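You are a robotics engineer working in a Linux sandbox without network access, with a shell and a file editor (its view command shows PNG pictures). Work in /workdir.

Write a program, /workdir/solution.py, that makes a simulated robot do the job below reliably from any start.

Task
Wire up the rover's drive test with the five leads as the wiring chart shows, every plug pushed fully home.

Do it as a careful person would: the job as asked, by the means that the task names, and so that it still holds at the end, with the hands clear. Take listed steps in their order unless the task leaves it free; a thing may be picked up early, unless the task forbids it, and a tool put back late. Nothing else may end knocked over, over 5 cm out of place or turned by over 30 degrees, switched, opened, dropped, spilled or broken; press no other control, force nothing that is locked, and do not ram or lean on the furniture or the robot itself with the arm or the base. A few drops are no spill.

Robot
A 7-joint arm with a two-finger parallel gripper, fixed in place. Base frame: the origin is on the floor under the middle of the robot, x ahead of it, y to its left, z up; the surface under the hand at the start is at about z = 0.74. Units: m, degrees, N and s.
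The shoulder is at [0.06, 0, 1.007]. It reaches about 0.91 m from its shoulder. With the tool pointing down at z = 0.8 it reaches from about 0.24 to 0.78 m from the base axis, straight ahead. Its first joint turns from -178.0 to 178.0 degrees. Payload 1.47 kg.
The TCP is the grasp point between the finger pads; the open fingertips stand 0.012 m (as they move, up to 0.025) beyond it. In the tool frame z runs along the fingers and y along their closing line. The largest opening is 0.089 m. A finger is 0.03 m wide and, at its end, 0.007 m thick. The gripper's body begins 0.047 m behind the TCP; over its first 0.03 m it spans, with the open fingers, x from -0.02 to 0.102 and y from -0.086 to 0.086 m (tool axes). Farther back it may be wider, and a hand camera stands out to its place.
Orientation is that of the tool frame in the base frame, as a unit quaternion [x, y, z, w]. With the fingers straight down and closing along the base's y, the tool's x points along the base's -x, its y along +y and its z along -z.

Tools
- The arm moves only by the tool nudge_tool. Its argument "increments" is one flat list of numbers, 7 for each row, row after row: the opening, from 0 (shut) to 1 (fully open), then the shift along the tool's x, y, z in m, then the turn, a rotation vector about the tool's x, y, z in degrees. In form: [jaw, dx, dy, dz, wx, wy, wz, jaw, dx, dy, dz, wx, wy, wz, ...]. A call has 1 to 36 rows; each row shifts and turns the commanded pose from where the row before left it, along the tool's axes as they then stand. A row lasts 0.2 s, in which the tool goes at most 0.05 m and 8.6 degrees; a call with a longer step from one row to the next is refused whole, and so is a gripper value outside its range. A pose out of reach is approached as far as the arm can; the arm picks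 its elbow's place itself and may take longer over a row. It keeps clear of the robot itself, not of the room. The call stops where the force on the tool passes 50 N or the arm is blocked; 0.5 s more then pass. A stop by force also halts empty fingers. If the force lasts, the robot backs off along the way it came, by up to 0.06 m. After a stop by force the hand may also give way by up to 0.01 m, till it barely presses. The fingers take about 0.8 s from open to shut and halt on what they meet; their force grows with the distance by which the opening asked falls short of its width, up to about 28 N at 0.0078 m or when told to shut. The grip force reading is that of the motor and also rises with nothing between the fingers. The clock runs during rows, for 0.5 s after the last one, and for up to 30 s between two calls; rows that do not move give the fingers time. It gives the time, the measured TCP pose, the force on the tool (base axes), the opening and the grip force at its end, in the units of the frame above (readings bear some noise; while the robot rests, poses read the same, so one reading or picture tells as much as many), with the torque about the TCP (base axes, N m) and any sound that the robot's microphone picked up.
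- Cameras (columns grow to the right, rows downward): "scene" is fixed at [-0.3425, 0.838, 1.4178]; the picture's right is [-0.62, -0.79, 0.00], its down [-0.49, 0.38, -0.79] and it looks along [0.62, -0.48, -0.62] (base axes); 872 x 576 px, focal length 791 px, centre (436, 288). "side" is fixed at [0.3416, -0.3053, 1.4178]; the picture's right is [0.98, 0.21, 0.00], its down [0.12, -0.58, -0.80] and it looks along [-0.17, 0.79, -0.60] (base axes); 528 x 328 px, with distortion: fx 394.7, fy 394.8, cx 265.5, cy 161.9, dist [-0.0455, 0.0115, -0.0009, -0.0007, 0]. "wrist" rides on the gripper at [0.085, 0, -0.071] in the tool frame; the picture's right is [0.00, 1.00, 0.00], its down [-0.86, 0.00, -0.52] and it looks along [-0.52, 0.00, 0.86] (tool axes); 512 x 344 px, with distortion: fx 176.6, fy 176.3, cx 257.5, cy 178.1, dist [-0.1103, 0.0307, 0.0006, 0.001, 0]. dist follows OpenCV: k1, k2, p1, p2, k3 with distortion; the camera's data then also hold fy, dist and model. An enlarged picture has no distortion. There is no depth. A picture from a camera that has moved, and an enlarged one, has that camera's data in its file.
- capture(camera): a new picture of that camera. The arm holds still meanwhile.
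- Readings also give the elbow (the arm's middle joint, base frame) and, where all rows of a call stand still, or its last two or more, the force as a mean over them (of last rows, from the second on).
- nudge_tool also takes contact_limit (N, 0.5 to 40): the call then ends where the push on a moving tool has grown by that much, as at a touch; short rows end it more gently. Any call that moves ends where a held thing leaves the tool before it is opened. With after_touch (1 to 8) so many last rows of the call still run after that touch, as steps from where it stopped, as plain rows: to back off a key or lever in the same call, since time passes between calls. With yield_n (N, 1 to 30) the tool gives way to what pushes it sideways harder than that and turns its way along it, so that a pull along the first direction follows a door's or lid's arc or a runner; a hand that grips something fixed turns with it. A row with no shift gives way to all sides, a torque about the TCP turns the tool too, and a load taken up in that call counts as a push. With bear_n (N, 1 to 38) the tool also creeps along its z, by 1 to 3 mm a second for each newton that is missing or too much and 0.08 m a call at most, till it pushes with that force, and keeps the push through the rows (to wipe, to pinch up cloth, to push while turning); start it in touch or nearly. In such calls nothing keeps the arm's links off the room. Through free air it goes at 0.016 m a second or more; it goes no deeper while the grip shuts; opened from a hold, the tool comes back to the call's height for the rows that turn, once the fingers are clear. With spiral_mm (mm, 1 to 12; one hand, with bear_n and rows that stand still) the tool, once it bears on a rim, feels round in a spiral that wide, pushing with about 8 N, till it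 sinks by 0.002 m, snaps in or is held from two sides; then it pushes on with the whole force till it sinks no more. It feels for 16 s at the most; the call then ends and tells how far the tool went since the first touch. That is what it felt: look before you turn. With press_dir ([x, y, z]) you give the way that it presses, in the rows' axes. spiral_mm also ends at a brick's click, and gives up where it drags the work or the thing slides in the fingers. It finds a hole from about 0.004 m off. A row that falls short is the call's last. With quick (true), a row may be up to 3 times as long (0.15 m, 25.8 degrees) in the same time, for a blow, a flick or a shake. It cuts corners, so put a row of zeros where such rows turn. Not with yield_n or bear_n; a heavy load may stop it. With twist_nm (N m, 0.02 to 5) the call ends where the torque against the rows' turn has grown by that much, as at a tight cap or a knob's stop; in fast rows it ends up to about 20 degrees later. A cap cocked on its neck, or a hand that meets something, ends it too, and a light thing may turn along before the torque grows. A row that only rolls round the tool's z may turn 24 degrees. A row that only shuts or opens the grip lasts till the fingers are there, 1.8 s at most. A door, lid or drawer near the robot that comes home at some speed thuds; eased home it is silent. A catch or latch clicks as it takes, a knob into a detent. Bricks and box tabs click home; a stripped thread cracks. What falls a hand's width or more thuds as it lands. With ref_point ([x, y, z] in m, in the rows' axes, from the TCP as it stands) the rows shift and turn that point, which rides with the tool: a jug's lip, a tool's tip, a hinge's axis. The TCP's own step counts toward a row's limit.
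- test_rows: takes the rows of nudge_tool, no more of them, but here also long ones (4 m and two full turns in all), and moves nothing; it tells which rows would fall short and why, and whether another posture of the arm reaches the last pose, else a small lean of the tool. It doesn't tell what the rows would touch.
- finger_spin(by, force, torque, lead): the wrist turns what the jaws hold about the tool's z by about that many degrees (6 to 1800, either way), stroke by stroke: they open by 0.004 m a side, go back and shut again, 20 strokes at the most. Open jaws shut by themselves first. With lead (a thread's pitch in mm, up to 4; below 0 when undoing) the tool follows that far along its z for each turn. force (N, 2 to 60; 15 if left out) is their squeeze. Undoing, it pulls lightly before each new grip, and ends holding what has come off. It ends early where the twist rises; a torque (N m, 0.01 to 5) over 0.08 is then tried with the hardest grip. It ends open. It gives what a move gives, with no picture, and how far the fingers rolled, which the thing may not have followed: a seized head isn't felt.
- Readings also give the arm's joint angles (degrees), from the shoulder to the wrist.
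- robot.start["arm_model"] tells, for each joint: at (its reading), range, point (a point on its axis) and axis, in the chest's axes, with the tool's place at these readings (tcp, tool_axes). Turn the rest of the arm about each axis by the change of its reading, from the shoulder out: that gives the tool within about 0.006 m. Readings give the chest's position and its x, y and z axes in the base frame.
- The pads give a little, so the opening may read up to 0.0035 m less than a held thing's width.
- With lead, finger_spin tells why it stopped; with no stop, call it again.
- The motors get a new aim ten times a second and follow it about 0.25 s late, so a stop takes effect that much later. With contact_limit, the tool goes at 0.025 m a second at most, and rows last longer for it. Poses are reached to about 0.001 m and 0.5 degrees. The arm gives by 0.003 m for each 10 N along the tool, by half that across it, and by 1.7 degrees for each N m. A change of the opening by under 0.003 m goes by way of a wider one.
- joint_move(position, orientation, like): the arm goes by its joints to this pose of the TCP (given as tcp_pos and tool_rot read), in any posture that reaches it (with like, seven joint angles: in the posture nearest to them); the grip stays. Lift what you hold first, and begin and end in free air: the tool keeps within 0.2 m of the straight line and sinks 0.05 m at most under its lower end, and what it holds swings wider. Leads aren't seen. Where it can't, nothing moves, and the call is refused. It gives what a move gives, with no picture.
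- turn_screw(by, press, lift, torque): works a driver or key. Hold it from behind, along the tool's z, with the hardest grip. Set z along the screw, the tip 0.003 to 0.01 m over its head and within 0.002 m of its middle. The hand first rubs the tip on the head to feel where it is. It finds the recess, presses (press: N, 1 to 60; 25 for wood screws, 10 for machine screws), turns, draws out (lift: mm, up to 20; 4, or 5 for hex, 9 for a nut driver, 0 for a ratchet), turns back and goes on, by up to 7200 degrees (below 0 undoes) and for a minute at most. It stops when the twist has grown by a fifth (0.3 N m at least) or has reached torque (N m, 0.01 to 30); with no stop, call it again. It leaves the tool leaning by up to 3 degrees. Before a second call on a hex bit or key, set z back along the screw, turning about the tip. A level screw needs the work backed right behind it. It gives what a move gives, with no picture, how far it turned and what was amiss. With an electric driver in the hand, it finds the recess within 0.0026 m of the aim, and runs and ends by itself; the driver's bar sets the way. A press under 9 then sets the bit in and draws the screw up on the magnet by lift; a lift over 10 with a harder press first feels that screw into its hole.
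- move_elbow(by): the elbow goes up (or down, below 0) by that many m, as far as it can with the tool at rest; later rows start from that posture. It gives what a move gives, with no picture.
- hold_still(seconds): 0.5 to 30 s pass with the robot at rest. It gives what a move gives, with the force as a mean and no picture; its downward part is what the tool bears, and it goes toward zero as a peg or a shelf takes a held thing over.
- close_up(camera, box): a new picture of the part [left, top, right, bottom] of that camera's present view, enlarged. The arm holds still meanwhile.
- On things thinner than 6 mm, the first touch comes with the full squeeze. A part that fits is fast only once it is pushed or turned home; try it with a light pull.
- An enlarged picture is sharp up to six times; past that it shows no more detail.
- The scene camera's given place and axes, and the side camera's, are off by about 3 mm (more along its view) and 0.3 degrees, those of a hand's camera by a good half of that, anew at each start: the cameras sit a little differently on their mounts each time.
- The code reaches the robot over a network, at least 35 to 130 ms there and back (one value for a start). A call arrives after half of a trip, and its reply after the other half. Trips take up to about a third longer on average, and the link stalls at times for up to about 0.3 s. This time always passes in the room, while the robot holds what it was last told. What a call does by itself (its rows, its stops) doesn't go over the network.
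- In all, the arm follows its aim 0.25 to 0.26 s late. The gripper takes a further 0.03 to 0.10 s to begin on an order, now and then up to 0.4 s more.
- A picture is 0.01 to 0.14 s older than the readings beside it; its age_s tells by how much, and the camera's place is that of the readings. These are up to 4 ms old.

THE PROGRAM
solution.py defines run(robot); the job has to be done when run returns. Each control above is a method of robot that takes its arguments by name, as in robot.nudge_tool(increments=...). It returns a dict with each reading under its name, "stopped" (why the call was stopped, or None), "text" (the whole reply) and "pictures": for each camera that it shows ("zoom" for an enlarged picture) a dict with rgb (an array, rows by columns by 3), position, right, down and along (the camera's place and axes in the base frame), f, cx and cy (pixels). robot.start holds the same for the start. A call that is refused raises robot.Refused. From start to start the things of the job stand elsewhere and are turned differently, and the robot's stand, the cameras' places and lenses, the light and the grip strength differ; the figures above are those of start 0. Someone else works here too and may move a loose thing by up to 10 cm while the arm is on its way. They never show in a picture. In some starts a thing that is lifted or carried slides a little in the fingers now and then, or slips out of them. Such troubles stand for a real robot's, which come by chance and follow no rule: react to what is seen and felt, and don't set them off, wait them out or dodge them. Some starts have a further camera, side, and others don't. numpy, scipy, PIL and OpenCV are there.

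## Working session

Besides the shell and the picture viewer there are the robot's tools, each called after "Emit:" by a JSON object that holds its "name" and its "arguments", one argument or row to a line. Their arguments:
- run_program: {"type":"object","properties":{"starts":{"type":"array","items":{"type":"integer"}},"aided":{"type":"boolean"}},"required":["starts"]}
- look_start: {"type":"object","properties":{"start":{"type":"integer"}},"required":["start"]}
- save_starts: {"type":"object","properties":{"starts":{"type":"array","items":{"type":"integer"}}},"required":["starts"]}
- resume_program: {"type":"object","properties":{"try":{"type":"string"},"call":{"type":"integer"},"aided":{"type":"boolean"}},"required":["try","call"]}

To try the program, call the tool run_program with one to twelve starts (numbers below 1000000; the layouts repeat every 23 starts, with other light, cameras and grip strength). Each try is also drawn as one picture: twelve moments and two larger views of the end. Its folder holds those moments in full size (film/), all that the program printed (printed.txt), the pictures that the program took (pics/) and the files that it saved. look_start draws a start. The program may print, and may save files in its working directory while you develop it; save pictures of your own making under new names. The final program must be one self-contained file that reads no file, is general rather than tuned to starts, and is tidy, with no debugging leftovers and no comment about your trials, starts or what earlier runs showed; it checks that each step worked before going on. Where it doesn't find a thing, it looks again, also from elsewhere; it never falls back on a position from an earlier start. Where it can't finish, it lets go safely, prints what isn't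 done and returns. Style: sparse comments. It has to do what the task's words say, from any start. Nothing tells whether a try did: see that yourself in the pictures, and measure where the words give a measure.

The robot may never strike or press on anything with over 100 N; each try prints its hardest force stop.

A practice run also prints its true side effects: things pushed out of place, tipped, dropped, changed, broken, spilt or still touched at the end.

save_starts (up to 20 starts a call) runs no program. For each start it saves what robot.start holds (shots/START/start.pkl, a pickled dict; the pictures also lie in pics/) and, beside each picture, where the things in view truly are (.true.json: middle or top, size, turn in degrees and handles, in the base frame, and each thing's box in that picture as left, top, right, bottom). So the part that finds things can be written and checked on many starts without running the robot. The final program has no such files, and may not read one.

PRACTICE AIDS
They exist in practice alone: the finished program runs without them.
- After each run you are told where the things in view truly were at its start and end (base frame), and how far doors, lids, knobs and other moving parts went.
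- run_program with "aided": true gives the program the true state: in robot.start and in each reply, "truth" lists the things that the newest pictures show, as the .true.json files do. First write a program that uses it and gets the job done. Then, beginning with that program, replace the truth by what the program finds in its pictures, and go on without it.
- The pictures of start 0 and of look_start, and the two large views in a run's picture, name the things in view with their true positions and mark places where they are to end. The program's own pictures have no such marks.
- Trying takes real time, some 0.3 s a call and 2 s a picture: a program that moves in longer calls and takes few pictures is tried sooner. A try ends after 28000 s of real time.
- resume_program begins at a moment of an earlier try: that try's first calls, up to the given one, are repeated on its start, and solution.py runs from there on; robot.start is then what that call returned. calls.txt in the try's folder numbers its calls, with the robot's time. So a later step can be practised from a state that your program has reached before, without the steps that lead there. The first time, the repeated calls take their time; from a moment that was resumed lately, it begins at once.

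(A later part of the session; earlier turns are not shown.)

```bash
cd /workdir && cat base.py arm.py plan.py
```

```text
import functools
import itertools
import math

import cv2
import numpy as np
from scipy.optimize import least_squares
from scipy.spatial.transform import Rotation as Rot

UP = np.array([0.0, 0.0, 1.0])
TABLE = 0.74
SOCKET_HEIGHT = 0.032
OPENING = 0.089


def unit(v):
    v = np.asarray(v, float)
    return v / np.linalg.norm(v)


def tool_axes(heading, lean=0.0):
    """Fingers down, camera behind the heading, fingertips leaning ahead by lean degrees."""
    h = np.array([math.cos(heading), math.sin(heading), 0.0])
    c, s = math.cos(math.radians(lean)), math.sin(math.radians(lean))
    z = h * s - UP * c
    x = -h * c - UP * s
    return np.column_stack([x, np.cross(z, x), z])


class View:
    """A picture with its camera; enlarged pictures have no distortion."""

    def __init__(self, pic):
        self.rgb = pic["rgb"]
        self.c = np.array(pic["position"], float)
        self.R = Rot.from_matrix(np.column_stack([pic["right"], pic["down"], pic["along"]])).as_matrix()
        self.K = np.array([[pic["f"], 0, pic["cx"]], [0, pic.get("fy", pic["f"]), pic["cy"]], [0, 0, 1.0]])
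        self.dist = np.array(pic["dist"], float) if "dist" in pic else None

    def project(self, P):
        q = (np.asarray(P, float) - self.c) @ self.R
        z = np.maximum(q[..., 2], 1e-6)
        x, y = q[..., 0] / z, q[..., 1] / z
        if self.dist is not None:
            k1, k2, p1, p2, k3 = self.dist
            r2 = np.minimum(x * x + y * y, 50.0)
            g = 1 + r2 * (k1 + r2 * (k2 + r2 * k3))
            x, y = x * g + 2 * p1 * x * y + p2 * (r2 + 2 * x * x), y * g + 2 * p2 * x * y + p1 * (r2 + 2 * y * y)
        return np.stack([x * self.K[0, 0] + self.K[0, 2], y * self.K[1, 1] + self.K[1, 2]], -1)


def wrap(angle):
    return (angle + math.pi) % (2 * math.pi) - math.pi


def corrected(view, error):
    return view.c + view.R @ error[:3], view.R @ Rot.from_rotvec(error[3:]).as_matrix()


def turn_between(R1, R2):
    return math.degrees(Rot.from_matrix(R1.T @ R2).magnitude())


class Arm:
    def __init__(self, robot):
        self.robot, self.jaw, self.sounds = robot, 1.0, ""
        self.kin = Kinematics(robot.start)
        self.take(robot.start)
        self.wrist = robot.start["pictures"]["wrist"]
        seen = View(self.wrist)
        self.mount = (seen.c - self.p) @ self.R, self.R.T @ seen.R
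        self.lens_error = np.zeros(6)

    def take(self, reply):
        self.last, self.resting = reply, False
        self.sounds += f" {reply.get('heard')}"
        self.p = np.array(reply["tcp_pos"], float)
        self.R = Rot.from_quat(reply["tool_rot"]).as_matrix()
        self.q = np.array(reply["joint angles"], float)
        return reply

    def heard(self, sound):
        """Whether this sound has come since it was last asked for."""
        before, self.sounds = self.sounds, self.sounds.replace(sound, "")
        return sound in before

    def rows(self, goals, step=0.04, turn=8.0, jaw=None):
        jaw = self.jaw if jaw is None else jaw
        p, R, out = self.p, self.R, []
        for goal, axes in goals:
            w = Rot.from_matrix(R.T @ axes).as_rotvec(degrees=True)
            n = max(1, math.ceil(np.linalg.norm(goal - p) / step), math.ceil(np.linalg.norm(w) / turn))
            d, dR = (goal - p) / n, Rot.from_rotvec(w / n, degrees=True).as_matrix()
            for _ in range(n):
                out.append([jaw, *(R.T @ d), *(w / n)])
                R = R @ dR
            p = goal
        return out

    def run(self, rows, **options):
        for i in range(0, len(rows), 36):
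            flat = [float(v) for row in rows[i:i + 36] for v in row]
            reply = self.take(self.robot.nudge_tool(increments=flat, **options))
            if reply["stopped"]:
                break
        self.jaw = rows[-1][0]
        return reply

    def go(self, p, R=None, step=0.04, jaw=None, **options):
        return self.run(self.rows([(np.asarray(p, float), self.R if R is None else R)], step, jaw=jaw), **options)

    def settle(self, p, R, tol=0.0005, tries=4, **options):
        """Goes to a pose and takes up what the arm falls short by."""
        for _ in range(tries):
            reply = self.go(p, R, step=0.01, **options)
            if reply["stopped"] or (np.linalg.norm(self.p - p) < tol and turn_between(self.R, R) < 0.6):
                break
        return reply

    def bearing(self, p):
        return math.atan2(p[1] - self.kin.point[0][1], p[0] - self.kin.point[0][0])

    def posture(self, p, R, side):
        """Joint angles for a pose with the last joint on one side (-1 or 1) of its dead zone, and their miss."""
        turn = math.degrees(wrap(self.bearing(p) - math.atan2(-R[0, 1], R[1, 1])))
        like = np.array([math.degrees(self.bearing(p)), 20, 0, 105, 0, 50, np.clip(turn + 180 * side, -165, 165)])
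        return self.kin.solve(p, R, like)

    def reaches(self, p, R, side):
        q, miss = self.posture(p, R, side)
        return miss < 1.0 and q[3] > 40 and abs(q[2]) < 62

    def easy_heading(self, p, heading, side):
        """The nearest heading that the last joint can take at p with the elbow up."""
        room = -side * wrap(self.bearing(p) - heading)
        return heading + side * max(0.0, math.radians(14) - room)

    def fly(self, p, R, side):
        """A move through free air that ends with the elbow up."""
        like = self.posture(p, R, side)[0]
        try:
            self.take(self.robot.joint_move(position=p.tolist(), orientation=Rot.from_matrix(R).as_quat().tolist(), like=like.tolist()))
        except self.robot.Refused:
            if self.q[6] * side < 60:
                by = 130 * side - self.q[6]
                n = math.ceil(abs(by) / 20)
                self.run([[self.jaw, 0, 0, 0, 0, 0, by / n]] * n)
            self.go(p, R)

    def grip(self, gap):
        return self.run([[min(gap / OPENING, 1.0), 0, 0, 0, 0, 0, 0]])

    def close_up(self, points):
        """An enlarged hand-camera picture that holds these points."""
        if not self.resting:
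            self.take(self.robot.hold_still(seconds=0.5))
            self.resting = True
        eye = self.R @ self.mount[1]
        whole = View(dict(self.wrist, position=self.p + self.R @ self.mount[0], right=eye[:, 0], down=eye[:, 1], along=eye[:, 2]))
        uv, size = whole.project(np.array(points)), whole.rgb.shape[1::-1]
        lo, hi = np.clip(uv.min(0), 0, np.subtract(size, 24)), np.clip(uv.max(0) + 1, 24, size)
        reply = self.robot.close_up(camera="wrist", box=[int(v) for v in (*lo, *hi)])
        self.sounds += f" {reply.get('heard')}"
        view = View(reply["pictures"]["zoom"])
        view.tool_R = view.R @ self.mount[1].T
        view.tool_p = view.c - view.tool_R @ self.mount[0]
        view.c, view.R = corrected(view, self.lens_error)
        return view


SOCKETS = [("LEFT motor", "motor"), ("BATTERY OUT", "power"), ("BATTERY CHARGE", "power"), ("CONTROLLER A", "motor"),
           ("CONTROLLER POWER", "power"), ("CONTROLLER DATA", "data"), ("CONTROLLER B", "motor"), ("COMPUTER DATA 1", "data"),
           ("COMPUTER DATA 2", "data"), ("COMPUTER NET", "net"), ("RIGHT motor", "motor"), ("SCANNER NET", "net")]
CHART = [(0, 3), (1, 4), (5, 8), (9, 11), (6, 10)]
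CABLE, LINKS = 0.338, 17


def drape(held, other, way, before=None, slides=False):
    """A springy U-shaped cable on the bench from a held plug to another, which may slide: its points, and that plug."""
    step = CABLE / LINKS
    rest = np.clip((0.1 - np.abs(np.linspace(-CABLE / 2, CABLE / 2, LINKS + 1))) / step + 0.5, 0, 1)
    rest *= way * math.pi / rest.sum()
    sums = np.tril(np.ones((LINKS + 1, LINKS + 1)))
    arms = np.vstack([sums[:-1] * step, np.r_[np.full(LINKS, step), 0.012], np.r_[np.full(LINKS, step), 0.036]])
    start = held.world([-0.024, 0, 0])[:2]
    goal = np.vstack([np.zeros((LINKS, 2)) if before is None else before, other.world([[-0.012, 0, 0], [0.012, 0, 0]])[:, :2]])
    friction = np.r_[np.full(LINKS, 0 if before is None else 0.05), np.full(2, 1 if slides else 300)]
    bends = rest.copy()
    for _ in range(12):
        angles = held.heading + math.pi + sums @ bends
        points = start + arms @ np.column_stack([np.cos(angles), np.sin(angles)])
        weights = np.tile(friction / np.maximum(np.linalg.norm(points - goal, axis=1), 0.006), 2)
        J = np.vstack([(arms * -np.sin(angles)) @ sums, (arms * np.cos(angles)) @ sums])
        change = np.linalg.solve(np.eye(LINKS + 1) * 1.5 + J.T @ (J * weights[:, None]), rest - bends + J.T @ (weights * (goal - points).T.ravel()))
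        bends += change / max(1, np.abs(sums @ change).max() / 0.5)
    if slides:
        other = Plug(other.kind, [*points[-2:].mean(0), other.p[2]], frame_axes(angles[-1]))
    return np.vstack([start, points[:-2]]), other


class Lead:
    """A lead as it lies or will lie; its ends are listed from left to right."""

    def __init__(self, plugs, seated, handled, cable=None):
        self.plugs, self.seated, self.handled = plugs, seated, handled
        self.cable = drape(*plugs, 1)[0] if cable is None else cable
        fine = np.linspace(0, LINKS, 4 * LINKS + 1)
        line = np.column_stack([np.interp(fine, np.arange(LINKS + 1), c) for c in self.cable.T])
        self.halves = []
        for plug, fixed, half in zip(plugs, seated, (line[:2 * LINKS + 1], line[:2 * LINKS - 1:-1])):
            body = plug.world(np.linspace(-0.018, 0.016, 6)[:, None] * [1, 0, 0])[:, :2]
            harm = np.r_[np.full(6, 4.0 if fixed else 2.0), np.full(len(half), 1.0 if handled else 0.2)]
            harm[6:12] *= 3 if fixed else 1
            self.halves.append((np.vstack([body, half]), np.r_[np.full(6, 0.008 if fixed else 0.0), np.full(len(half), 0.002 if handled else 0)], harm))

    def moved(self, end, pose, seats):
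        """The lead after one plug has been carried to a pose."""
        order = 1 if end == 0 else -1
        cable, other = drape(pose, self.plugs[1 - end], order, self.cable[::order][1:], not self.seated[1 - end])
        if not seats:
            cable, pose = drape(other, pose, -order, cable[::-1][1:], True)
            cable = cable[::-1]
        return Lead([pose, other][::order], [seats, self.seated[1 - end]][::order], True, cable[::order])

    def hinders(self, plug, ends=(0, 1)):
        """How much this lead is in the way of fingers that take the plug."""
        points, radius, harm = (np.concatenate(v) for v in zip(*(self.halves[e] for e in ends)))
        local = (points - plug.p[:2]) @ frame_axes(plug.heading)[:2, :2]
        outside = np.abs(local + [0.004, 0]) - [0.015, 0.019]
        gap = np.linalg.norm(np.maximum(outside, 0), axis=1) + np.minimum(outside.max(1), 0) - radius
        return (harm * ramp(gap, 0.012, -0.006)).max()

    def rides(self, lead, end):
        """How much a loose plug of this lead lies across the cable that rises with one end of another."""
        cable = lead.halves[end][0][6:]
        gaps = [np.linalg.norm(points[:13, None] - cable, axis=2).min() for (points, *_), fixed in zip(self.halves, self.seated) if not fixed]
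        return 0.7 * ramp(min(gaps, default=1), 0.014, 0.005)


class Planner:
    """Finds the order, and any plug to lay aside first, with which the fewest plugs are covered or crowded at their turn."""

    def __init__(self, leads, seats, awkward, trouble):
        self.seats, self.awkward, self.trouble = seats, awkward, trouble
        self.pairs, self.stages = list(leads), [self.futures(pair, lead) for pair, lead in leads.items()]
        self.cache = {}

    def futures(self, pair, lead):
        """The lead with none, the left, the right and both of its plugs seated."""
        half = [lead if lead.seated[e] else lead.moved(e, self.seats[pair[e]], True) for e in (0, 1)]
        return [lead, *half, half[0] if half[0].seated[1] else half[0].moved(1, self.seats[pair[1]], True)]

    def hindrance(self, lead, end, other, socket):
        key = lead, end, other
        if key not in self.cache:
            plug = lead.plugs[end]
            if other is lead:
                self.cache[key] = lead.hinders(plug, [1 - end]) + self.awkward(plug, socket)
            else:
                self.cache[key] = other.hinders(plug) + other.rides(lead, end)
        return self.cache[key]

    def order(self, stages):
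        """The least total hindrance, and the socket to begin with for it."""
        states = np.arange(4 ** len(stages))
        stage_of = [states >> 2 * k & 3 for k in range(len(stages))]
        costs = np.zeros((2 * len(stages), len(states)))
        for i in range(len(costs)):
            k, end = divmod(i, 2)
            for own in (0, 2 - end):
                lead, socket = stages[k][own], self.pairs[k][end]
                if not lead.seated[end]:
                    total = self.hindrance(lead, end, lead, socket) + sum(
                        np.array([self.hindrance(lead, end, other, socket) for other in stages[n]])[stage_of[n]] for n in range(len(stages)) if n != k)
                    costs[i] = np.where(stage_of[k] == own, total - 0.02 * bool(own), costs[i])
            costs[i, states >> i & 1 == 1] = np.inf
        start = sum(stages[i // 2][0].seated[i % 2] << i for i in range(len(costs)))
        sockets = np.ravel(self.pairs)
        costs[:, start] += [self.trouble.get(s, 0) for s in sockets]
        after = states | 1 << np.arange(len(costs))[:, None]
        rest = np.zeros(len(states))
        for _ in costs:
            rest[:-1] = (costs + rest[after]).min(0)[:-1] * 0.98
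        return rest[start], int(sockets[(costs + rest[after])[:, start].argmin()])

    def lay_aside(self, socket, poses, bound=math.inf):
        """The least cost under bound with a socket's plug first laid at one of these poses, and that pose or None."""
        k = next(k for k, pair in enumerate(self.pairs) if socket in pair)
        lead, end = self.stages[k][0], self.pairs[k].index(socket)
        others = [stages[0] for stages in self.stages if stages[0] is not lead]
        taking = lead.hinders(lead.plugs[end], [1 - end]) + sum(self.hindrance(lead, end, other, socket) for other in others)
        best = bound, None
        for pose in poses:
            price = taking + sum(other.hinders(pose) for other in others)
            if price < best[0]:
                stages = list(self.stages)
                stages[k] = self.futures(self.pairs[k], lead.moved(end, pose, False))
                best = min(best, (price + self.order(stages)[0], pose), key=lambda b: b[0])
        return best

    def next_move(self, spots, laid_aside):
        """The socket whose plug goes next, and a pose to lay it at instead of seating it, or None."""
        cost, first = self.order(self.stages)
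        choice = first, None
        for pair, (lead, *_) in zip(self.pairs, self.stages):
            for end, socket in enumerate(pair):
                if not lead.seated[end]:
                    fee = 0.4 + 0.6 * laid_aside.count(socket) + self.trouble.get(socket, 0)
                    rest, pose = self.lay_aside(socket, spots(lead.plugs[end], lead.plugs[1 - end]), cost - fee)
                    if pose:
                        cost, choice = rest + fee, (socket, pose)
        return choice
```

```bash
cd /workdir && cat see.py plates.py plugs.py grip.py kin.py
```

```text
def chroma(rgb, blur=0.7):
    """Log ratios red/green and blue/green, and log brightness."""
    g = np.log(cv2.GaussianBlur(rgb.astype(np.float32), (0, 0), blur) + 6.0)
    return g[..., 0] - g[..., 1], g[..., 2] - g[..., 1], g[..., 1]


def bench_tint(rgb):
    """The chroma of the bench top in a picture: the reference for all other colours."""
    rg, bg, lum = (m[::2, ::2] for m in chroma(rgb))
    tan = (rg > 0.02) & (rg < 0.35) & (bg - rg < -0.3) & (bg > -0.55) & (lum > 4.2)
    if tan.mean() < 0.03:
        return None
    return np.array([np.median(m[tan]) for m in (rg, bg, lum)])


def lookup(img, uv, outside=0.0):
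    shape = uv.shape[:-1]
    flat = np.clip(uv.reshape(-1, 2), -9, 9999).astype(np.float32)
    pad = np.zeros((-len(flat) % 1024, 2), np.float32)
    grid = np.concatenate([flat, pad]).reshape(-1, 1024, 2)
    out = cv2.remap(img, grid, None, cv2.INTER_LINEAR, borderMode=cv2.BORDER_CONSTANT, borderValue=[outside] * 3)
    return out.reshape(-1, *img.shape[2:])[:len(flat)].reshape(*shape, *img.shape[2:])


def frame_axes(angle):
    """Columns: ahead, left, up."""
    return Rot.from_euler("z", angle).as_matrix()


def locate_row(views):
    """Rough place and heading of the controller's front, from the colours of the row of units."""
    pattern = [("green", a, s, z) for a, z in ((0.004, 0.012), (0.008, 0.048)) for s in np.linspace(-0.08, 0.08, 7)]
    pattern += [("navy", a, s, z) for a, z in ((0.004, 0.012), (0.008, 0.048)) for s in np.linspace(-0.23, -0.13, 5)]
    pattern += [("black", 0.02, s, 0.045) for s in (0.145, 0.17, 0.195)]
    pattern += [("bench", -0.018, s, 0.0) for s in np.linspace(-0.3, 0.25, 8)]
    pattern += [("bench", -0.15, s, 0.0) for s in np.linspace(-0.3, 0.25, 4)]
    weights = {"green": 0.3, "navy": 0.25, "black": 0.1, "bench": 0.35}
    maps = []
    for v in views:
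        tint = bench_tint(v.rgb)
        tint = (0.16, -0.28, 4.8) if tint is None else tint
        rg, bg, lum = (m - t for m, t in zip(chroma(v.rgb), tint))
        maps.append({"green": (rg < -0.36) & (bg < 0.26) & (bg > -0.3) & (lum < 0.0),
                     "navy": (rg < -0.17) & (bg > 0.28) & (bg - rg > 0.52) & (lum < -0.3),
                     "black": (lum < -0.7) & (bg > 0.0) & (rg > -0.25),
                     "bench": (np.abs(rg) < 0.1) & (np.abs(bg) < 0.1) & (lum > -0.6)})

    def best(xs, ys, angles):
        X, Y = np.meshgrid(xs, ys)
        layers = {}
        pad = 0.36
        gx, gy = (np.arange(t[0] - pad, t[-1] + pad, 0.004) for t in (xs, ys))
        for kind, _, _, z in pattern:
            if (kind, z) not in layers:
                P = np.dstack([*np.meshgrid(gx, gy), np.full((len(gy), len(gx)), TABLE + z)])
                hit = sum(lookup(m[kind].astype(np.float32), v.project(P)) for v, m in zip(views, maps))
                layers[kind, z] = cv2.GaussianBlur(hit / len(views), (0, 0), 0.8)
        found = []
        for angle in angles:
            A, hits = frame_axes(angle), {}
            for kind, a, s, z in pattern:
                d = A @ [a, s, 0]
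                at = np.dstack([X + d[0] - gx[0], Y + d[1] - gy[0]]) / 0.004
                hits.setdefault(kind, []).append(lookup(layers[kind, z], at))
            score = np.prod([np.mean(hits[k], 0) ** w for k, w in weights.items()], 0)
            i = np.unravel_index(np.argmax(score), score.shape)
            found.append((score[i], X[i], Y[i], angle))
        return max(found)

    _, x, y, angle = best(np.arange(-0.4, 0.9, 0.012), np.arange(-0.9, 0.9, 0.012), np.radians(np.arange(-120, 121, 5)))
    near = np.arange(-0.04, 0.041, 0.002)
    score, x, y, angle = best(x + near, y + near, angle + np.radians(np.arange(-7, 7.1, 0.5)))
    return score, np.array([x, y, TABLE]), angle


def rectify(view, origin, u, v, us, vs):
    """The picture laid on the plane through origin along u (columns) and v (rows)."""
    P = origin + us[None, :, None] * u + vs[:, None, None] * v
    uv = view.project(P).astype(np.float32)
    h, w = view.rgb.shape[:2]
    seen = (uv[..., 0] > 1) & (uv[..., 0] < w - 2) & (uv[..., 1] > 1) & (uv[..., 1] < h - 2)
    seen &= (P - view.c) @ view.R[:, 2] > 0.01
    return cv2.remap(view.rgb, uv, None, cv2.INTER_CUBIC, borderMode=cv2.BORDER_REPLICATE), seen


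def edge_offsets(profiles):
    """Where each row of samples falls most steeply, in samples from its middle, and how steeply."""
    g = profiles[:, :-1] - profiles[:, 1:]
    k = g.argmax(1)
    w = np.clip(g - 0.4 * g.max(1, keepdims=True), 0, None) * (np.abs(np.arange(g.shape[1]) - k[:, None]) <= 6)
    return (w @ np.arange(g.shape[1])) / (w.sum(1) + 1e-9) + 0.5 - g.shape[1] / 2, g.max(1)


def find_plates(view, origin, angle):
    """Socket plates on the units' fronts: kind of hole, and the four corners as directions in the camera."""
    A, res = frame_axes(angle), 0.0002
    mid = (view.c - origin) @ A[:, 1]
    ss, zs = mid + np.arange(-0.2, 0.2, res), np.arange(-0.01, 0.07, res)
    img, seen = rectify(view, origin, A[:, 1], UP, ss, zs)
    grey = cv2.GaussianBlur(img.astype(np.float32).mean(2), (0, 0), 1.0)
    boxes = []
    for level in 30 * 1.12 ** np.arange(16):
        outlines, tree = cv2.findContours(((grey > level) & seen).astype(np.uint8), cv2.RETR_CCOMP, cv2.CHAIN_APPROX_NONE)
        for i, c in enumerate(outlines):
            x, y, w, h = cv2.boundingRect(c)
            if tree[0, i, 3] >= 0 or tree[0, i, 2] < 0 or not (0.022 < w * res < 0.031 and 0.016 < h * res < 0.024):
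                continue
            if cv2.contourArea(c) > 0.85 * w * h and seen[max(y - 6, 0):y + h + 6, max(x - 6, 0):x + w + 6].all():
                if all(abs(x - b[0]) > 30 for b in boxes):
                    boxes.append((x, y, w, h))
    plates = []
    for x, y, w, h in boxes:
        centre, lines, rough = np.array([x + (w - 1) / 2, y + (h - 1) / 2]), [], 0
        for n, reach, span in (((1, 0), w, h), ((0, 1), h, w), ((-1, 0), w, h), ((0, -1), h, w)):
            n = np.array(n, float)
            t = np.array([-n[1], n[0]])
            along = np.arange(-span / 2 + 18, span / 2 - 18)
            at = centre + along[:, None, None] * t + (reach / 2 - 2 + np.arange(-12, 13))[None, :, None] * n
            off = edge_offsets(lookup(grey, at))[0] + reach / 2 - 2
            slope, dist = np.polyfit(along, off, 1)
            rough = max(rough, np.std(off - dist - slope * along))
            lines.append((n - slope * t, dist))
        if rough > 1.0:
            continue
        corners = np.array([centre + np.linalg.solve([a[0], b[0]], [a[1], b[1]]) for a, b in zip(lines, lines[1:] + lines[:1])])
        P = origin + (ss[0] + corners[:, :1] * res) * A[:, 1] + (zs[0] + corners[:, 1:] * res) * UP
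        inner = grey[y + 12:y + h - 12, x + 15:x + w - 15]
        dark = inner < 0.5 * (np.percentile(inner, 85) + np.percentile(inner, 3))
        rows, cols = np.nonzero(dark)
        wide, high = (np.subtract(*np.percentile(k, [99, 1])) * res for k in (cols, rows))
        solid = dark[:, int(cols.mean()) - 1:int(cols.mean()) + 2].mean(1).sum() * res
        kind = "power" if wide < 0.008 else "motor" if solid < 0.002 else "net" if high > 0.007 else "data"
        q = (P - view.c) @ view.R
        plates.append({"kind": kind, "rays": q / np.linalg.norm(q, axis=1, keepdims=True), "view": view,
                       "at": (P.mean(0) - origin) @ A, "hole": (wide, high), "size": np.abs(corners[0] - corners[2]) * res})
    return plates


def group_plates(sightings):
    groups = []
    for s in sorted(sightings, key=lambda s: -s["at"][1]):
        if groups and groups[-1][-1]["at"][1] - s["at"][1] < 0.018:
            groups[-1].append(s)
        else:
            groups.append([s])
    return groups


def fit_row(groups, origin, angle):
    """The plane of the plates, their places in it and the hand camera's mounting error, from all sightings."""
    signs = np.array([[1, 1], [-1, 1], [-1, -1], [1, -1]]) / 2

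    def misses(x):
        A = frame_axes(angle + x[6] * 0.001)
        out = [x[:6] / np.repeat([1.7, 3.0], 3) * 0.5]
        for left, group in zip(x[10:], groups):
            corners = origin + np.column_stack([np.full(4, x[7]), left + signs[:, 0] * x[8], SOCKET_HEIGHT * 1000 + signs[:, 1] * x[9]]) @ A.T * 0.001
            for s in group:
                c, R = corrected(s["view"], x[:6] * 0.001)
                out.append(np.cross((corners - c) @ R, s["rays"]).ravel() * 1000)
        return np.concatenate(out)

    start = np.r_[np.zeros(8), 28, 19, [g[0]["at"][1] * 1000 for g in groups]]
    fit = least_squares(misses, start, loss="soft_l1", f_scale=0.5)
    x = fit.x * 0.001
    return origin + frame_axes(angle + x[6])[:, 0] * x[7], angle + x[6], x[10:], x[:6], fit.fun[6:].std()


# Plug axes: x toward the tip, y across the width, origin in the middle of the body.
BODY = {"motor": (0.028, 0.017, 0.013), "power": (0.028, 0.013, 0.013), "data": (0.028, 0.017, 0.013), "net": (0.028, 0.016, 0.013)}
TIP = {"motor": (0.010, 0.0115, 0.0035), "power": (0.010, 0.005, 0.005), "data": (0.009, 0.012, 0.0046), "net": (0.013, 0.012, 0.008)}
BOOT = (0.010, 0.00445, 0.0029)
BEVEL = 0.002
SIGNS = np.array([[x, y, z] for x in (-1, 1) for y in (-1, 1) for z in (-1, 1)], float)


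def ramp(x, zero, one):
    return np.clip((x - zero) / (one - zero), 0, 1)


def lead_colours(rgb, tint):
    """For each kind of lead, how much each pixel has its colour."""
    rg, bg, lum = chroma(rgb)
    rg, bg = rg - tint[0], bg - tint[1]
    bench = (np.abs(rg) < 0.06) & (np.abs(bg) < 0.06)
    lum = lum - (np.median(lum[bench]) if bench.mean() > 0.05 else tint[2] - 0.2)
    return {"motor": ramp(-bg, 0.25, 0.55) * ramp(rg, 0.5, 0.35) * ramp(lum, -1.9, -1.5),
            "power": ramp(rg, 0.25, 0.55) * ramp(bg, -0.45, -0.25),
            "data": ramp(bg - rg, 0.07, 0.17) * ramp(bg - rg, 0.62, 0.47) * ramp(lum, -1.2, -0.8),
            "net": ramp(bg - rg, 0.55, 0.9) * ramp(bg, 0.3, 0.5) * ramp(lum, -2.0, -1.6)}


def cone(x0, x1, r0, r1):
    a = np.linspace(0, 2 * math.pi, 12, endpoint=False)
    return np.concatenate([np.column_stack([np.full(12, x), r * np.cos(a), r * np.sin(a)]) for x, r in ((x0, r0), (x1, r1))])


class Plug:
    def __init__(self, kind, p, R, score=0.0):
        self.kind, self.p, self.R, self.score = kind, np.array(p, float), R, score
        self.half = np.array(BODY[kind]) / 2
        self.heading = math.atan2(R[1, 0], R[0, 0])
        self.pitch = math.degrees(math.asin(np.clip(R[2, 0], -1, 1)))
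        self.roll = (math.degrees(math.atan2(R[2, 1], R[2, 2])) + 90) % 180 - 90

    def level(self):
        return max(abs(self.pitch), abs(self.roll)) < 14 and self.p[2] < TABLE + 0.013

    def world(self, local):
        return self.p + np.asarray(local) @ self.R.T

    def parts(self):
        """Corner points of the body, the boot and the tip."""
        back, tip = -self.half[0], np.array(TIP[self.kind]) / 2
        return [self.world(v) for v in (SIGNS * self.half, cone(back, back - BOOT[0], *BOOT[1:]), SIGNS * tip + [tip[0] - back, 0, 0])]

    def outline(self, view):
        """Points on the coloured outline as this view has it, in plug axes, with the outward way at each."""
        eye = (view.c - self.p) @ self.R
        core = SIGNS * (self.half - BEVEL - 0.0001)
        ring = cv2.convexHull(view.project(self.world(core)).astype(np.float32), returnPoints=False).ravel()
        back = np.array([-self.half[0], 0, 0])
        edges = [(core[i], core[j], BEVEL, BEVEL, core[i]) for i, j in zip(ring, np.roll(ring, 1))]
        edges += [(back, back - [BOOT[0], 0, 0], *BOOT[1:], s * np.cross([1, 0, 0], back - eye)) for s in (-1, 1)]
        hulls = [cv2.convexHull(view.project(v).astype(np.float32)) for v in self.parts()]
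        tail = self.world(cone(back[0] - BOOT[0], back[0] - BOOT[0] - 0.02, 0.0025, 0.004))
        hulls.append(cv2.convexHull(view.project(tail).astype(np.float32)))
        tip_shows = self.kind in ("motor", "data") or eye[0] > self.half[0]
        margin = 0.0008 * view.K[0, 0] / np.linalg.norm(eye)
        points, ways = [], []
        for k, (a, b, r0, r1, outward) in enumerate(edges):
            n = unit(np.cross(b - a, a - eye))
            n = n if n @ outward > 0 else -n
            hiders = [0] if k >= len(ring) else [1, 3] + [2] * int(tip_shows)
            seen_length = np.linalg.norm(np.cross(b - a, unit(a - eye)))
            for t in np.linspace(0.08, 0.92, max(2, int(seen_length / 0.0009))):
                q = a + (b - a) * t + n * (r0 + (r1 - r0) * t)
                uv = tuple(float(v) for v in view.project(self.world(q)))
                if all(cv2.pointPolygonTest(hulls[i], uv, True) < -margin for i in hiders):
                    points.append(q)
                    ways.append(n)
        return np.array(points), np.array(ways)


def spot_plugs(view, tint, origin, angle, ahead, left, kinds=BODY, hidden=()):
    """Plugs lying on the bench within the given ranges of the row's axes, by matching their outlines."""
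    A, res, level = frame_axes(angle), 0.0007, 0.007
    xs, ys = np.arange(*ahead, res), np.arange(*left, res)
    corner = origin + A @ [xs[0], ys[0], level]
    uv = view.project(corner + (xs - xs[0])[None, :, None] * A[:, 0] + (ys - ys[0])[:, None, None] * A[:, 1]).astype(np.float32)

    def flat(points):
        rays = points - view.c
        return ((view.c + rays * ((corner[2] - view.c[2]) / rays[:, 2:]) - corner) @ A)[:, :2] / res

    rg, bg, _ = chroma(view.rgb)
    bench = ((np.abs(rg - tint[0]) < 0.08) & (np.abs(bg - tint[1]) < 0.08)).astype(np.uint8)
    bench = cv2.morphologyEx(cv2.remap(bench, uv, None, cv2.INTER_NEAREST), cv2.MORPH_OPEN, np.ones((7, 7)))
    if bench.any():
        paint(bench, cv2.findNonZero(bench)[:, 0], 1)
    bench = np.maximum.accumulate(bench, axis=1)
    colours, found, reach = lead_colours(view.rgb, tint), [], 60
    for kind in kinds:
        mask = cv2.remap(colours[kind], uv, None, cv2.INTER_LINEAR) * bench
        for other in hidden:
            if other.kind == kind:
                paint(mask, flat(other.world(SIGNS * (other.half + 0.003))), 0)
        thick = cv2.distanceTransform(np.pad(mask > 0.5, 1).astype(np.uint8), cv2.DIST_L2, 5)[1:-1, 1:-1]
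        padded = np.pad(mask, reach + 14)
        for _ in range(8):
            y, x = np.unravel_index(thick.argmax(), thick.shape)
            if thick[y, x] * res < 0.0042:
                break
            best = (-9, 0, 0, 0)
            for yaw in np.radians(np.arange(0, 360, 8)):
                plug = Plug(kind, corner + A @ [x * res, y * res, 0], frame_axes(yaw))
                body, boot, _ = plug.parts()
                tail = plug.world(cone(-plug.half[0] - BOOT[0], -plug.half[0] - BOOT[0] - 0.007, 0.002, 0.002))
                layers = np.zeros((2, 2 * reach + 1, 2 * reach + 1), np.float32)
                for layer, part in ((0, body), (1, boot), (1, tail)):
                    paint(layers[layer], flat(part) - [x - reach, y - reach], 1)
                whole = layers.max(0)
                rim = cv2.dilate(whole, np.ones((13, 13))) - cv2.dilate(whole, np.ones((3, 3)))
                stem = whole - layers[0]
                kernel = 0.7 * layers[0] / layers[0].sum() + 0.3 * stem / (stem.sum() + 1) - rim / rim.sum()
                match = cv2.matchTemplate(padded[y:y + 2 * reach + 29, x:x + 2 * reach + 29], kernel, cv2.TM_CCORR)
                j, i = np.unravel_index(match.argmax(), match.shape)
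                best = max(best, (match[j, i], x + i - 14, y + j - 14, yaw))
            plug = Plug(kind, corner + A @ [best[1] * res, best[2] * res, 0], frame_axes(best[3]), best[0])
            turned = Plug(kind, plug.p, frame_axes(best[3] + math.pi), plug.score)
            if cable_behind(turned, view, colours[kind]) > cable_behind(plug, view, colours[kind]) + 0.4:
                plug = turned
            cv2.circle(thick, (int(x), int(y)), 12, 0, -1)
            if plug.score > 0.5:
                paint(thick, flat(plug.world(SIGNS * (plug.half + 0.003))), 0)
                found.append(plug)
    return distinct(found)


def cable_behind(plug, view, colour):
    """The share of the first stretch behind a plug in which its cable shows."""
    back, fan = np.meshgrid(np.arange(0.028, 0.052, 0.002), np.linspace(-1, 1, 15))
    points = plug.world(np.dstack([-back, fan * (0.4 * back - 0.008), np.full_like(back, -0.002)]))
    return (lookup(colour, view.project(points)) > 0.5).any(0).mean()


def distinct(plugs):
    kept = []
    for plug in sorted(plugs, key=lambda plug: -plug.score):
        if all(k.kind != plug.kind or np.linalg.norm(k.p - plug.p) > (0.012 if plug.score > 0.72 else 0.025) for k in kept):
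            kept.append(plug)
    return kept


def paint(img, points, value):
    hull = cv2.convexHull(np.clip(points, -9999, 9999).astype(np.float32))
    cv2.fillConvexPoly(img, np.round(hull * 8).astype(np.int32), value, shift=3)


def outline_matches(plug, view, colour, reach):
    """The picture's edge near each outline point: the points, edge pixels, edge normals and the share found."""
    points, ways = plug.outline(view)
    uv = view.project(plug.world(points))
    n = view.project(plug.world(points + ways * 0.001)) - uv
    scale = np.linalg.norm(n, axis=1)
    n /= scale[:, None]
    steps = np.arange(-int(reach * 2000 * np.median(scale)) - 8, int(reach * 2000 * np.median(scale)) + 9) * 0.5
    rows = lookup(colour, uv[:, None] + steps[None, :, None] * n[:, None], np.nan)
    total = np.cumsum(np.nan_to_num(rows, nan=0.5), 1)
    fall = (2 * total[:, 6:-6] - total[:, :-12] - total[:, 12:]) / 6
    k = (fall * (1 - 0.35 * np.abs(steps[6:-6]) / steps[-1])).argmax(1)
    good = (fall[np.arange(len(k)), k] > 0.45) & ~np.isnan(rows).any(1)
    edge = uv + (steps[6:-6][k] + 0.25)[:, None] * n
    across = lookup(view.rgb.astype(np.float32), edge[:, None] + np.arange(-3, 3.1, 0.5)[None, :, None] * n[:, None])
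    step = across[:, :2].mean(1) - across[:, -2:].mean(1)
    share = ((across - across[:, -2:].mean(1, keepdims=True)) * step[:, None]).sum(2) / ((step ** 2).sum(1, keepdims=True) + 1)
    edge += ((np.clip(share, 0, 1).sum(1) - 6.5) * 0.5)[:, None] * n
    return points[good], edge[good], n[good] / scale[good, None], len(points)


def fit_plug(plug, views, tint, prior, reaches=(0.004, 0.003, 0.002, 0.001, 0.001)):
    """Moves a plug till its outline fits in all views; its score is the share of the outline that was met."""
    colours = [lead_colours(v.rgb, tint)[plug.kind] for v in views]

    def moved(x):
        return Plug(plug.kind, plug.p + x[:3] * 0.001, Rot.from_rotvec(x[3:], degrees=True).as_matrix() @ plug.R)

    def gaps(trial):
        return np.concatenate([((v.project(trial.world(q)) - e) * n).sum(1) for v, (q, e, n, _) in zip(views, matches)])

    for reach in reaches:
        matches = [outline_matches(plug, v, c, reach) for v, c in zip(views, colours)]
        if min(len(m[0]) for m in matches) < 12:
            return Plug(plug.kind, plug.p, plug.R, 0.0)
        x, soft = np.zeros(6), reach * 200
        for _ in range(3):
            weight = 1 / (0.4 * np.sqrt(1 + (gaps(moved(x)) / soft) ** 2))
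            x = least_squares(lambda x: np.r_[gaps(moved(x)) * weight, prior(moved(x))], x, method="lm", max_nfev=30).x
        plug = moved(x)
    plug.score = (np.abs(gaps(plug)) < 0.5).sum() / sum(m[3] for m in matches)
    return plug


def on_bench(plug):
    """A weak pull toward lying level on the bench."""
    lowest = plug.parts()[0][:, 2].min() - TABLE
    return np.array([lowest / 0.002, plug.R[2, 0] / 0.15, plug.R[2, 1] * plug.R[2, 2] / 0.15])


def measure(plug, views, tint):
    """A loose plug's pose from several views, trying other rolls where it does not lie flat."""
    best = fit_plug(plug, views, tint, on_bench)
    for roll in (90, 40, -40):
        if best.score < 0.88:
            rolled = Plug(plug.kind, plug.p + UP * 0.002, plug.R @ Rot.from_euler("x", roll, degrees=True).as_matrix())
            best = max(best, fit_plug(rolled, views, tint, on_bench), key=lambda p: p.score - 0.001 * abs(p.roll))
    if best.kind == "power" and abs(best.roll) > 45:
        best = Plug(best.kind, best.p, best.R @ Rot.from_euler("x", 90, degrees=True).as_matrix(), best.score)
    if abs(best.p[2] - best.half[2] - TABLE) < 0.0016 and max(abs(best.pitch), abs(best.roll)) < 5:
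        best = Plug(best.kind, [*best.p[:2], TABLE + best.half[2]], frame_axes(best.heading), best.score)
    return best


def crossing(views, plugs):
    """Where the lines of sight to a plug, as spotted in several views, come closest."""
    flats = [np.eye(3) - np.outer(*[unit(plug.p - view.c)] * 2) for view, plug in zip(views, plugs)]
    return np.linalg.solve(sum(flats), sum(flat @ view.c for flat, view in zip(flats, views)))


FINGER_REACH, FINGER_HALF = 0.0253, 0.015
# Half the hand's width beyond its opening, by the height over the fingertips.
HAND_PROFILE = ([0, 0.021, 0.022, 0.034, 0.035, 0.047, 0.048], [0.007, 0.007, 0.015, 0.015, 0.022, 0.022, 0.038])


class Grip:
    """A hold across a plug's body: lean, how far the fingers reach past its middle and stay over its underside, room at each side."""

    def __init__(self, plug, lean, front=0.0112, sole=0.0012, room=(0.005, 0.005)):
        lean = max(lean + plug.pitch, 2.0)
        s, c = math.sin(math.radians(lean)), math.cos(math.radians(lean))
        self.plug, self.R, self.slant = plug, tool_axes(plug.heading, lean), s / c
        self.width = 2 * plug.half[1 if abs(plug.roll) < 55 else 2]
        self.gap = 2 * plug.half[1:] @ np.abs(self.R[:, 1] @ plug.R[:, 1:]) + sum(room)
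        self.p = plug.p + frame_axes(plug.heading) @ [front - FINGER_REACH * s - FINGER_HALF * c, (room[0] - room[1]) / 2, 0]
        self.p[2] = max(TABLE, plug.p[2] - plug.half[2]) + sole + FINGER_REACH * c + FINGER_HALF * s
        self.front, self.sweep, self.draw = front, None, 0.0

    def meets(self, points, margin=0.001, shift=0.0, gap=None):
        """Which points lie between the fingers or in the hand's way as it comes straight down."""
        x, y, z = ((points - self.p - shift) @ self.R).T
        up = FINGER_REACH - z
        half = (self.gap if gap is None else gap) / 2 + np.interp(up, *HAND_PROFILE)
        within = (x > -FINGER_HALF - up * self.slant - margin) & (x < FINGER_HALF + margin + 0.1 * (up > 0.065))
        return (up > -0.0003) & within & (np.abs(y) < half + margin)


def clutter(plug, views, tint):
    """Points round a plug at which the views agree that the core of some other part of a lead is."""
    grid = np.mgrid[-0.045:0.06:0.001, -0.05:0.05:0.001, 0.002:0.044:0.001].reshape(3, -1).T
    points = [*plug.p[:2], TABLE] + grid @ frame_axes(plug.heading).T
    shown, possible = np.zeros((len(points), 4), int), np.ones((len(points), 4), bool)
    same, metal = (np.array([kind == k for kind in BODY]) for k in (plug.kind, "data"))
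    top = plug.parts()[0][:, 2].max()
    for view in views:
        pixel = np.linalg.norm(plug.p - view.c) / view.K[0, 0]
        own = np.ones((3, *view.rgb.shape[:2]), np.uint8)
        for layer, part in zip(own, plug.parts()):
            paint(layer, view.project(part), 0)
        own = np.dstack([cv2.distanceTransform(layer, cv2.DIST_L2, 3) * pixel < 0.0015 for layer in own])
        dark = view.rgb.max(2) < 0.36 * math.exp(tint[2])
        dark = cv2.dilate(cv2.morphologyEx(dark.astype(np.uint8), cv2.MORPH_OPEN, np.ones((7, 7))), np.ones((7, 7)))
        cores = [cv2.distanceTransform((m > 0.45).astype(np.uint8), cv2.DIST_L2, 3) * pixel > 0.0011 for m in lead_colours(view.rgb, tint).values()]
        uv = view.project(points)
        inside, hidden = lookup(own.astype(np.float32), uv) > 0.5, lookup(dark.astype(np.float32), uv, 1.0) > 0.5
        masked = inside.any(1)[:, None] & (same | (points[:, 2:] < top)) | inside[:, 2:] & metal
        seen = (lookup(np.dstack(cores).astype(np.float32), uv) > 0.4) & ~masked
        possible &= seen | masked | hidden[:, None]
        shown += seen
        keep = possible.any(1)
        points, possible, shown = points[keep], possible[keep], shown[keep]
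    points = points[(possible & (shown >= 2)).any(1)]
    local = (points - plug.p) @ frame_axes(plug.heading)
    return points[(np.abs(local[:, 1]) > plug.half[1] + 0.001) | (points[:, 2] > top - 0.002)]


def best_grip(plug, lean, steepest, soft, hard):
    """The hold that meets nothing hard and the least that is soft; raised cables in its way are swept aside. None if there is none."""
    raised, choices = soft[:, 2] > max(TABLE + 0.0095, plug.p[2]), []
    for front, dislike in ((0.0112, 0), (0.007, 8), (0.002, 20), (0.019, 50), (0.026, 55)):
        for sole, weak in ((0.0012, 0), (0.0048, 6)):
            for room in itertools.product((0.005, 0.0022), repeat=2):
                grip = Grip(plug, lean, front, sole, room)
                met = grip.meets(soft, 0.0015)
                low, high = (met & ~raised).sum(), (met & raised).sum()
                if low < 40 and not grip.meets(hard).any():
                    choices.append((low + 40 * (high >= 10) + dislike + weak + 1000 * (0.01 - sum(room)), len(choices), grip, high))
    local = (np.vstack([soft, hard]) - plug.p) @ frame_axes(plug.heading)
    end = plug.half[0] + TIP[plug.kind][0]
    over_tip = local[(np.abs(local[:, 1]) < plug.half[1]) & (local[:, 0] > 0.008) & (local[:, 0] < end) & (local[:, 2] > 0.004), 0]
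    for *_, grip, high in sorted(choices):
        grip.sweep = sweep_in(plug, steepest, grip.front, soft, hard) if high >= 10 else None
        grip.draw = end + 0.003 - over_tip.min() if len(over_tip) >= 10 else 0.0
        if high < 10 or grip.sweep:
            return grip
    return None


def sweep_in(plug, lean, front, soft, hard):
    """The shut hand just over the plug, and the shortest shift from which it can get there, pushing cables back or aside."""
    over = Grip(plug, lean, front, plug.parts()[0][:, 2].max() + 0.0008 - max(TABLE, plug.p[2] - plug.half[2]))
    for distance in np.arange(0, 0.05, 0.002):
        for way in np.radians([0, 45, -45, 90, -90]):
            shift = frame_axes(plug.heading + way)[:, 0] * distance
            if over.meets(soft, 0.003, shift, 0.0).sum() < 3 and not any(over.meets(hard, 0.002, shift * t, 0.0).any() for t in (0.5, 1)):
                return over, shift
    return None


def cable_grips(plug, lean, view, tint):
    """Holds on the cable behind a plug with nothing else near, each as on a level plug straight ahead of that place."""
    colours = lead_colours(view.rgb, tint)
    own = colours.pop(plug.kind)
    others = np.max(list(colours.values()), 0)
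    path, heading = [np.r_[plug.world([-0.022, 0, 0])[:2], TABLE + 0.006]], plug.heading
    for _ in range(20):
        headings = heading + np.radians(np.arange(-30, 31, 3))
        ways = np.column_stack([np.cos(headings), np.sin(headings), 0 * headings])
        shown = lookup(own, view.project(path[-1] - ways[:, None] * np.linspace(0.004, 0.016, 7)[:, None])).mean(1)
        if shown.max() < 0.25:
            break
        heading = np.average(headings, weights=ramp(shown, 0.7 * shown.max(), shown.max()))
        path.append(path[-1] - frame_axes(heading)[:, 0] * 0.005)
    zone = np.mgrid[-0.02:0.02:0.001, -0.018:0.0181:0.001, 0:1].reshape(3, -1).T
    for i in range(4, len(path) - 3):
        axes, behind = frame_axes(math.atan2(*(path[i - 3] - path[i + 3])[1::-1])), 0.022 + 0.005 * i
        uv = view.project(path[i] + zone @ axes.T)
        if (np.maximum(lookup(others, uv, 1.0), lookup(own, uv) * (np.abs(zone[:, 1]) > 0.008)) > 0.5).sum() < 12:
            level = Plug(plug.kind, [*(path[i] + axes[:, 0] * behind)[:2], TABLE + plug.half[2]], axes)
            grip = Grip(level, lean, FINGER_HALF - behind, 0.0008, (0.001, 0.001))
            grip.width = 0.003
            yield grip


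class Kinematics:
    def __init__(self, start):
        m = start["arm_model"]
        self.at, self.range = np.array(m["at"]), np.array(m["range"])
        self.point, self.axis = np.array(m["point"]) + start["chest position"], np.array(m["axis"])
        self.tcp = np.array(start["tcp_pos"])
        self.axes = Rot.from_quat(start["tool_rot"]).as_matrix()

    def forward(self, q):
        p, R = self.tcp, self.axes
        turns = Rot.from_rotvec(self.axis * np.radians(q - self.at)[:, None]).as_matrix()
        for c, T in zip(self.point[::-1], turns[::-1]):
            p, R = c + T @ (p - c), T @ R
        return p, R

    def solve(self, p, R, like, margin=8.0):
        """The posture nearest to like that reaches a pose, and by how much (mm or degrees) it misses."""
        def miss(q):
            fp, fR = self.forward(q)
            return np.r_[(fp - p) * 1000, Rot.from_matrix(R.T @ fR).as_rotvec(degrees=True) * 2, (q - like) * 0.02]
        lo, hi = self.range[:, 0] + margin, self.range[:, 1] - margin
        fit = least_squares(miss, np.clip(like, lo + 1, hi - 1), bounds=(lo, hi), max_nfev=40)
        return fit.x, np.abs(fit.fun[:6]).max()
```

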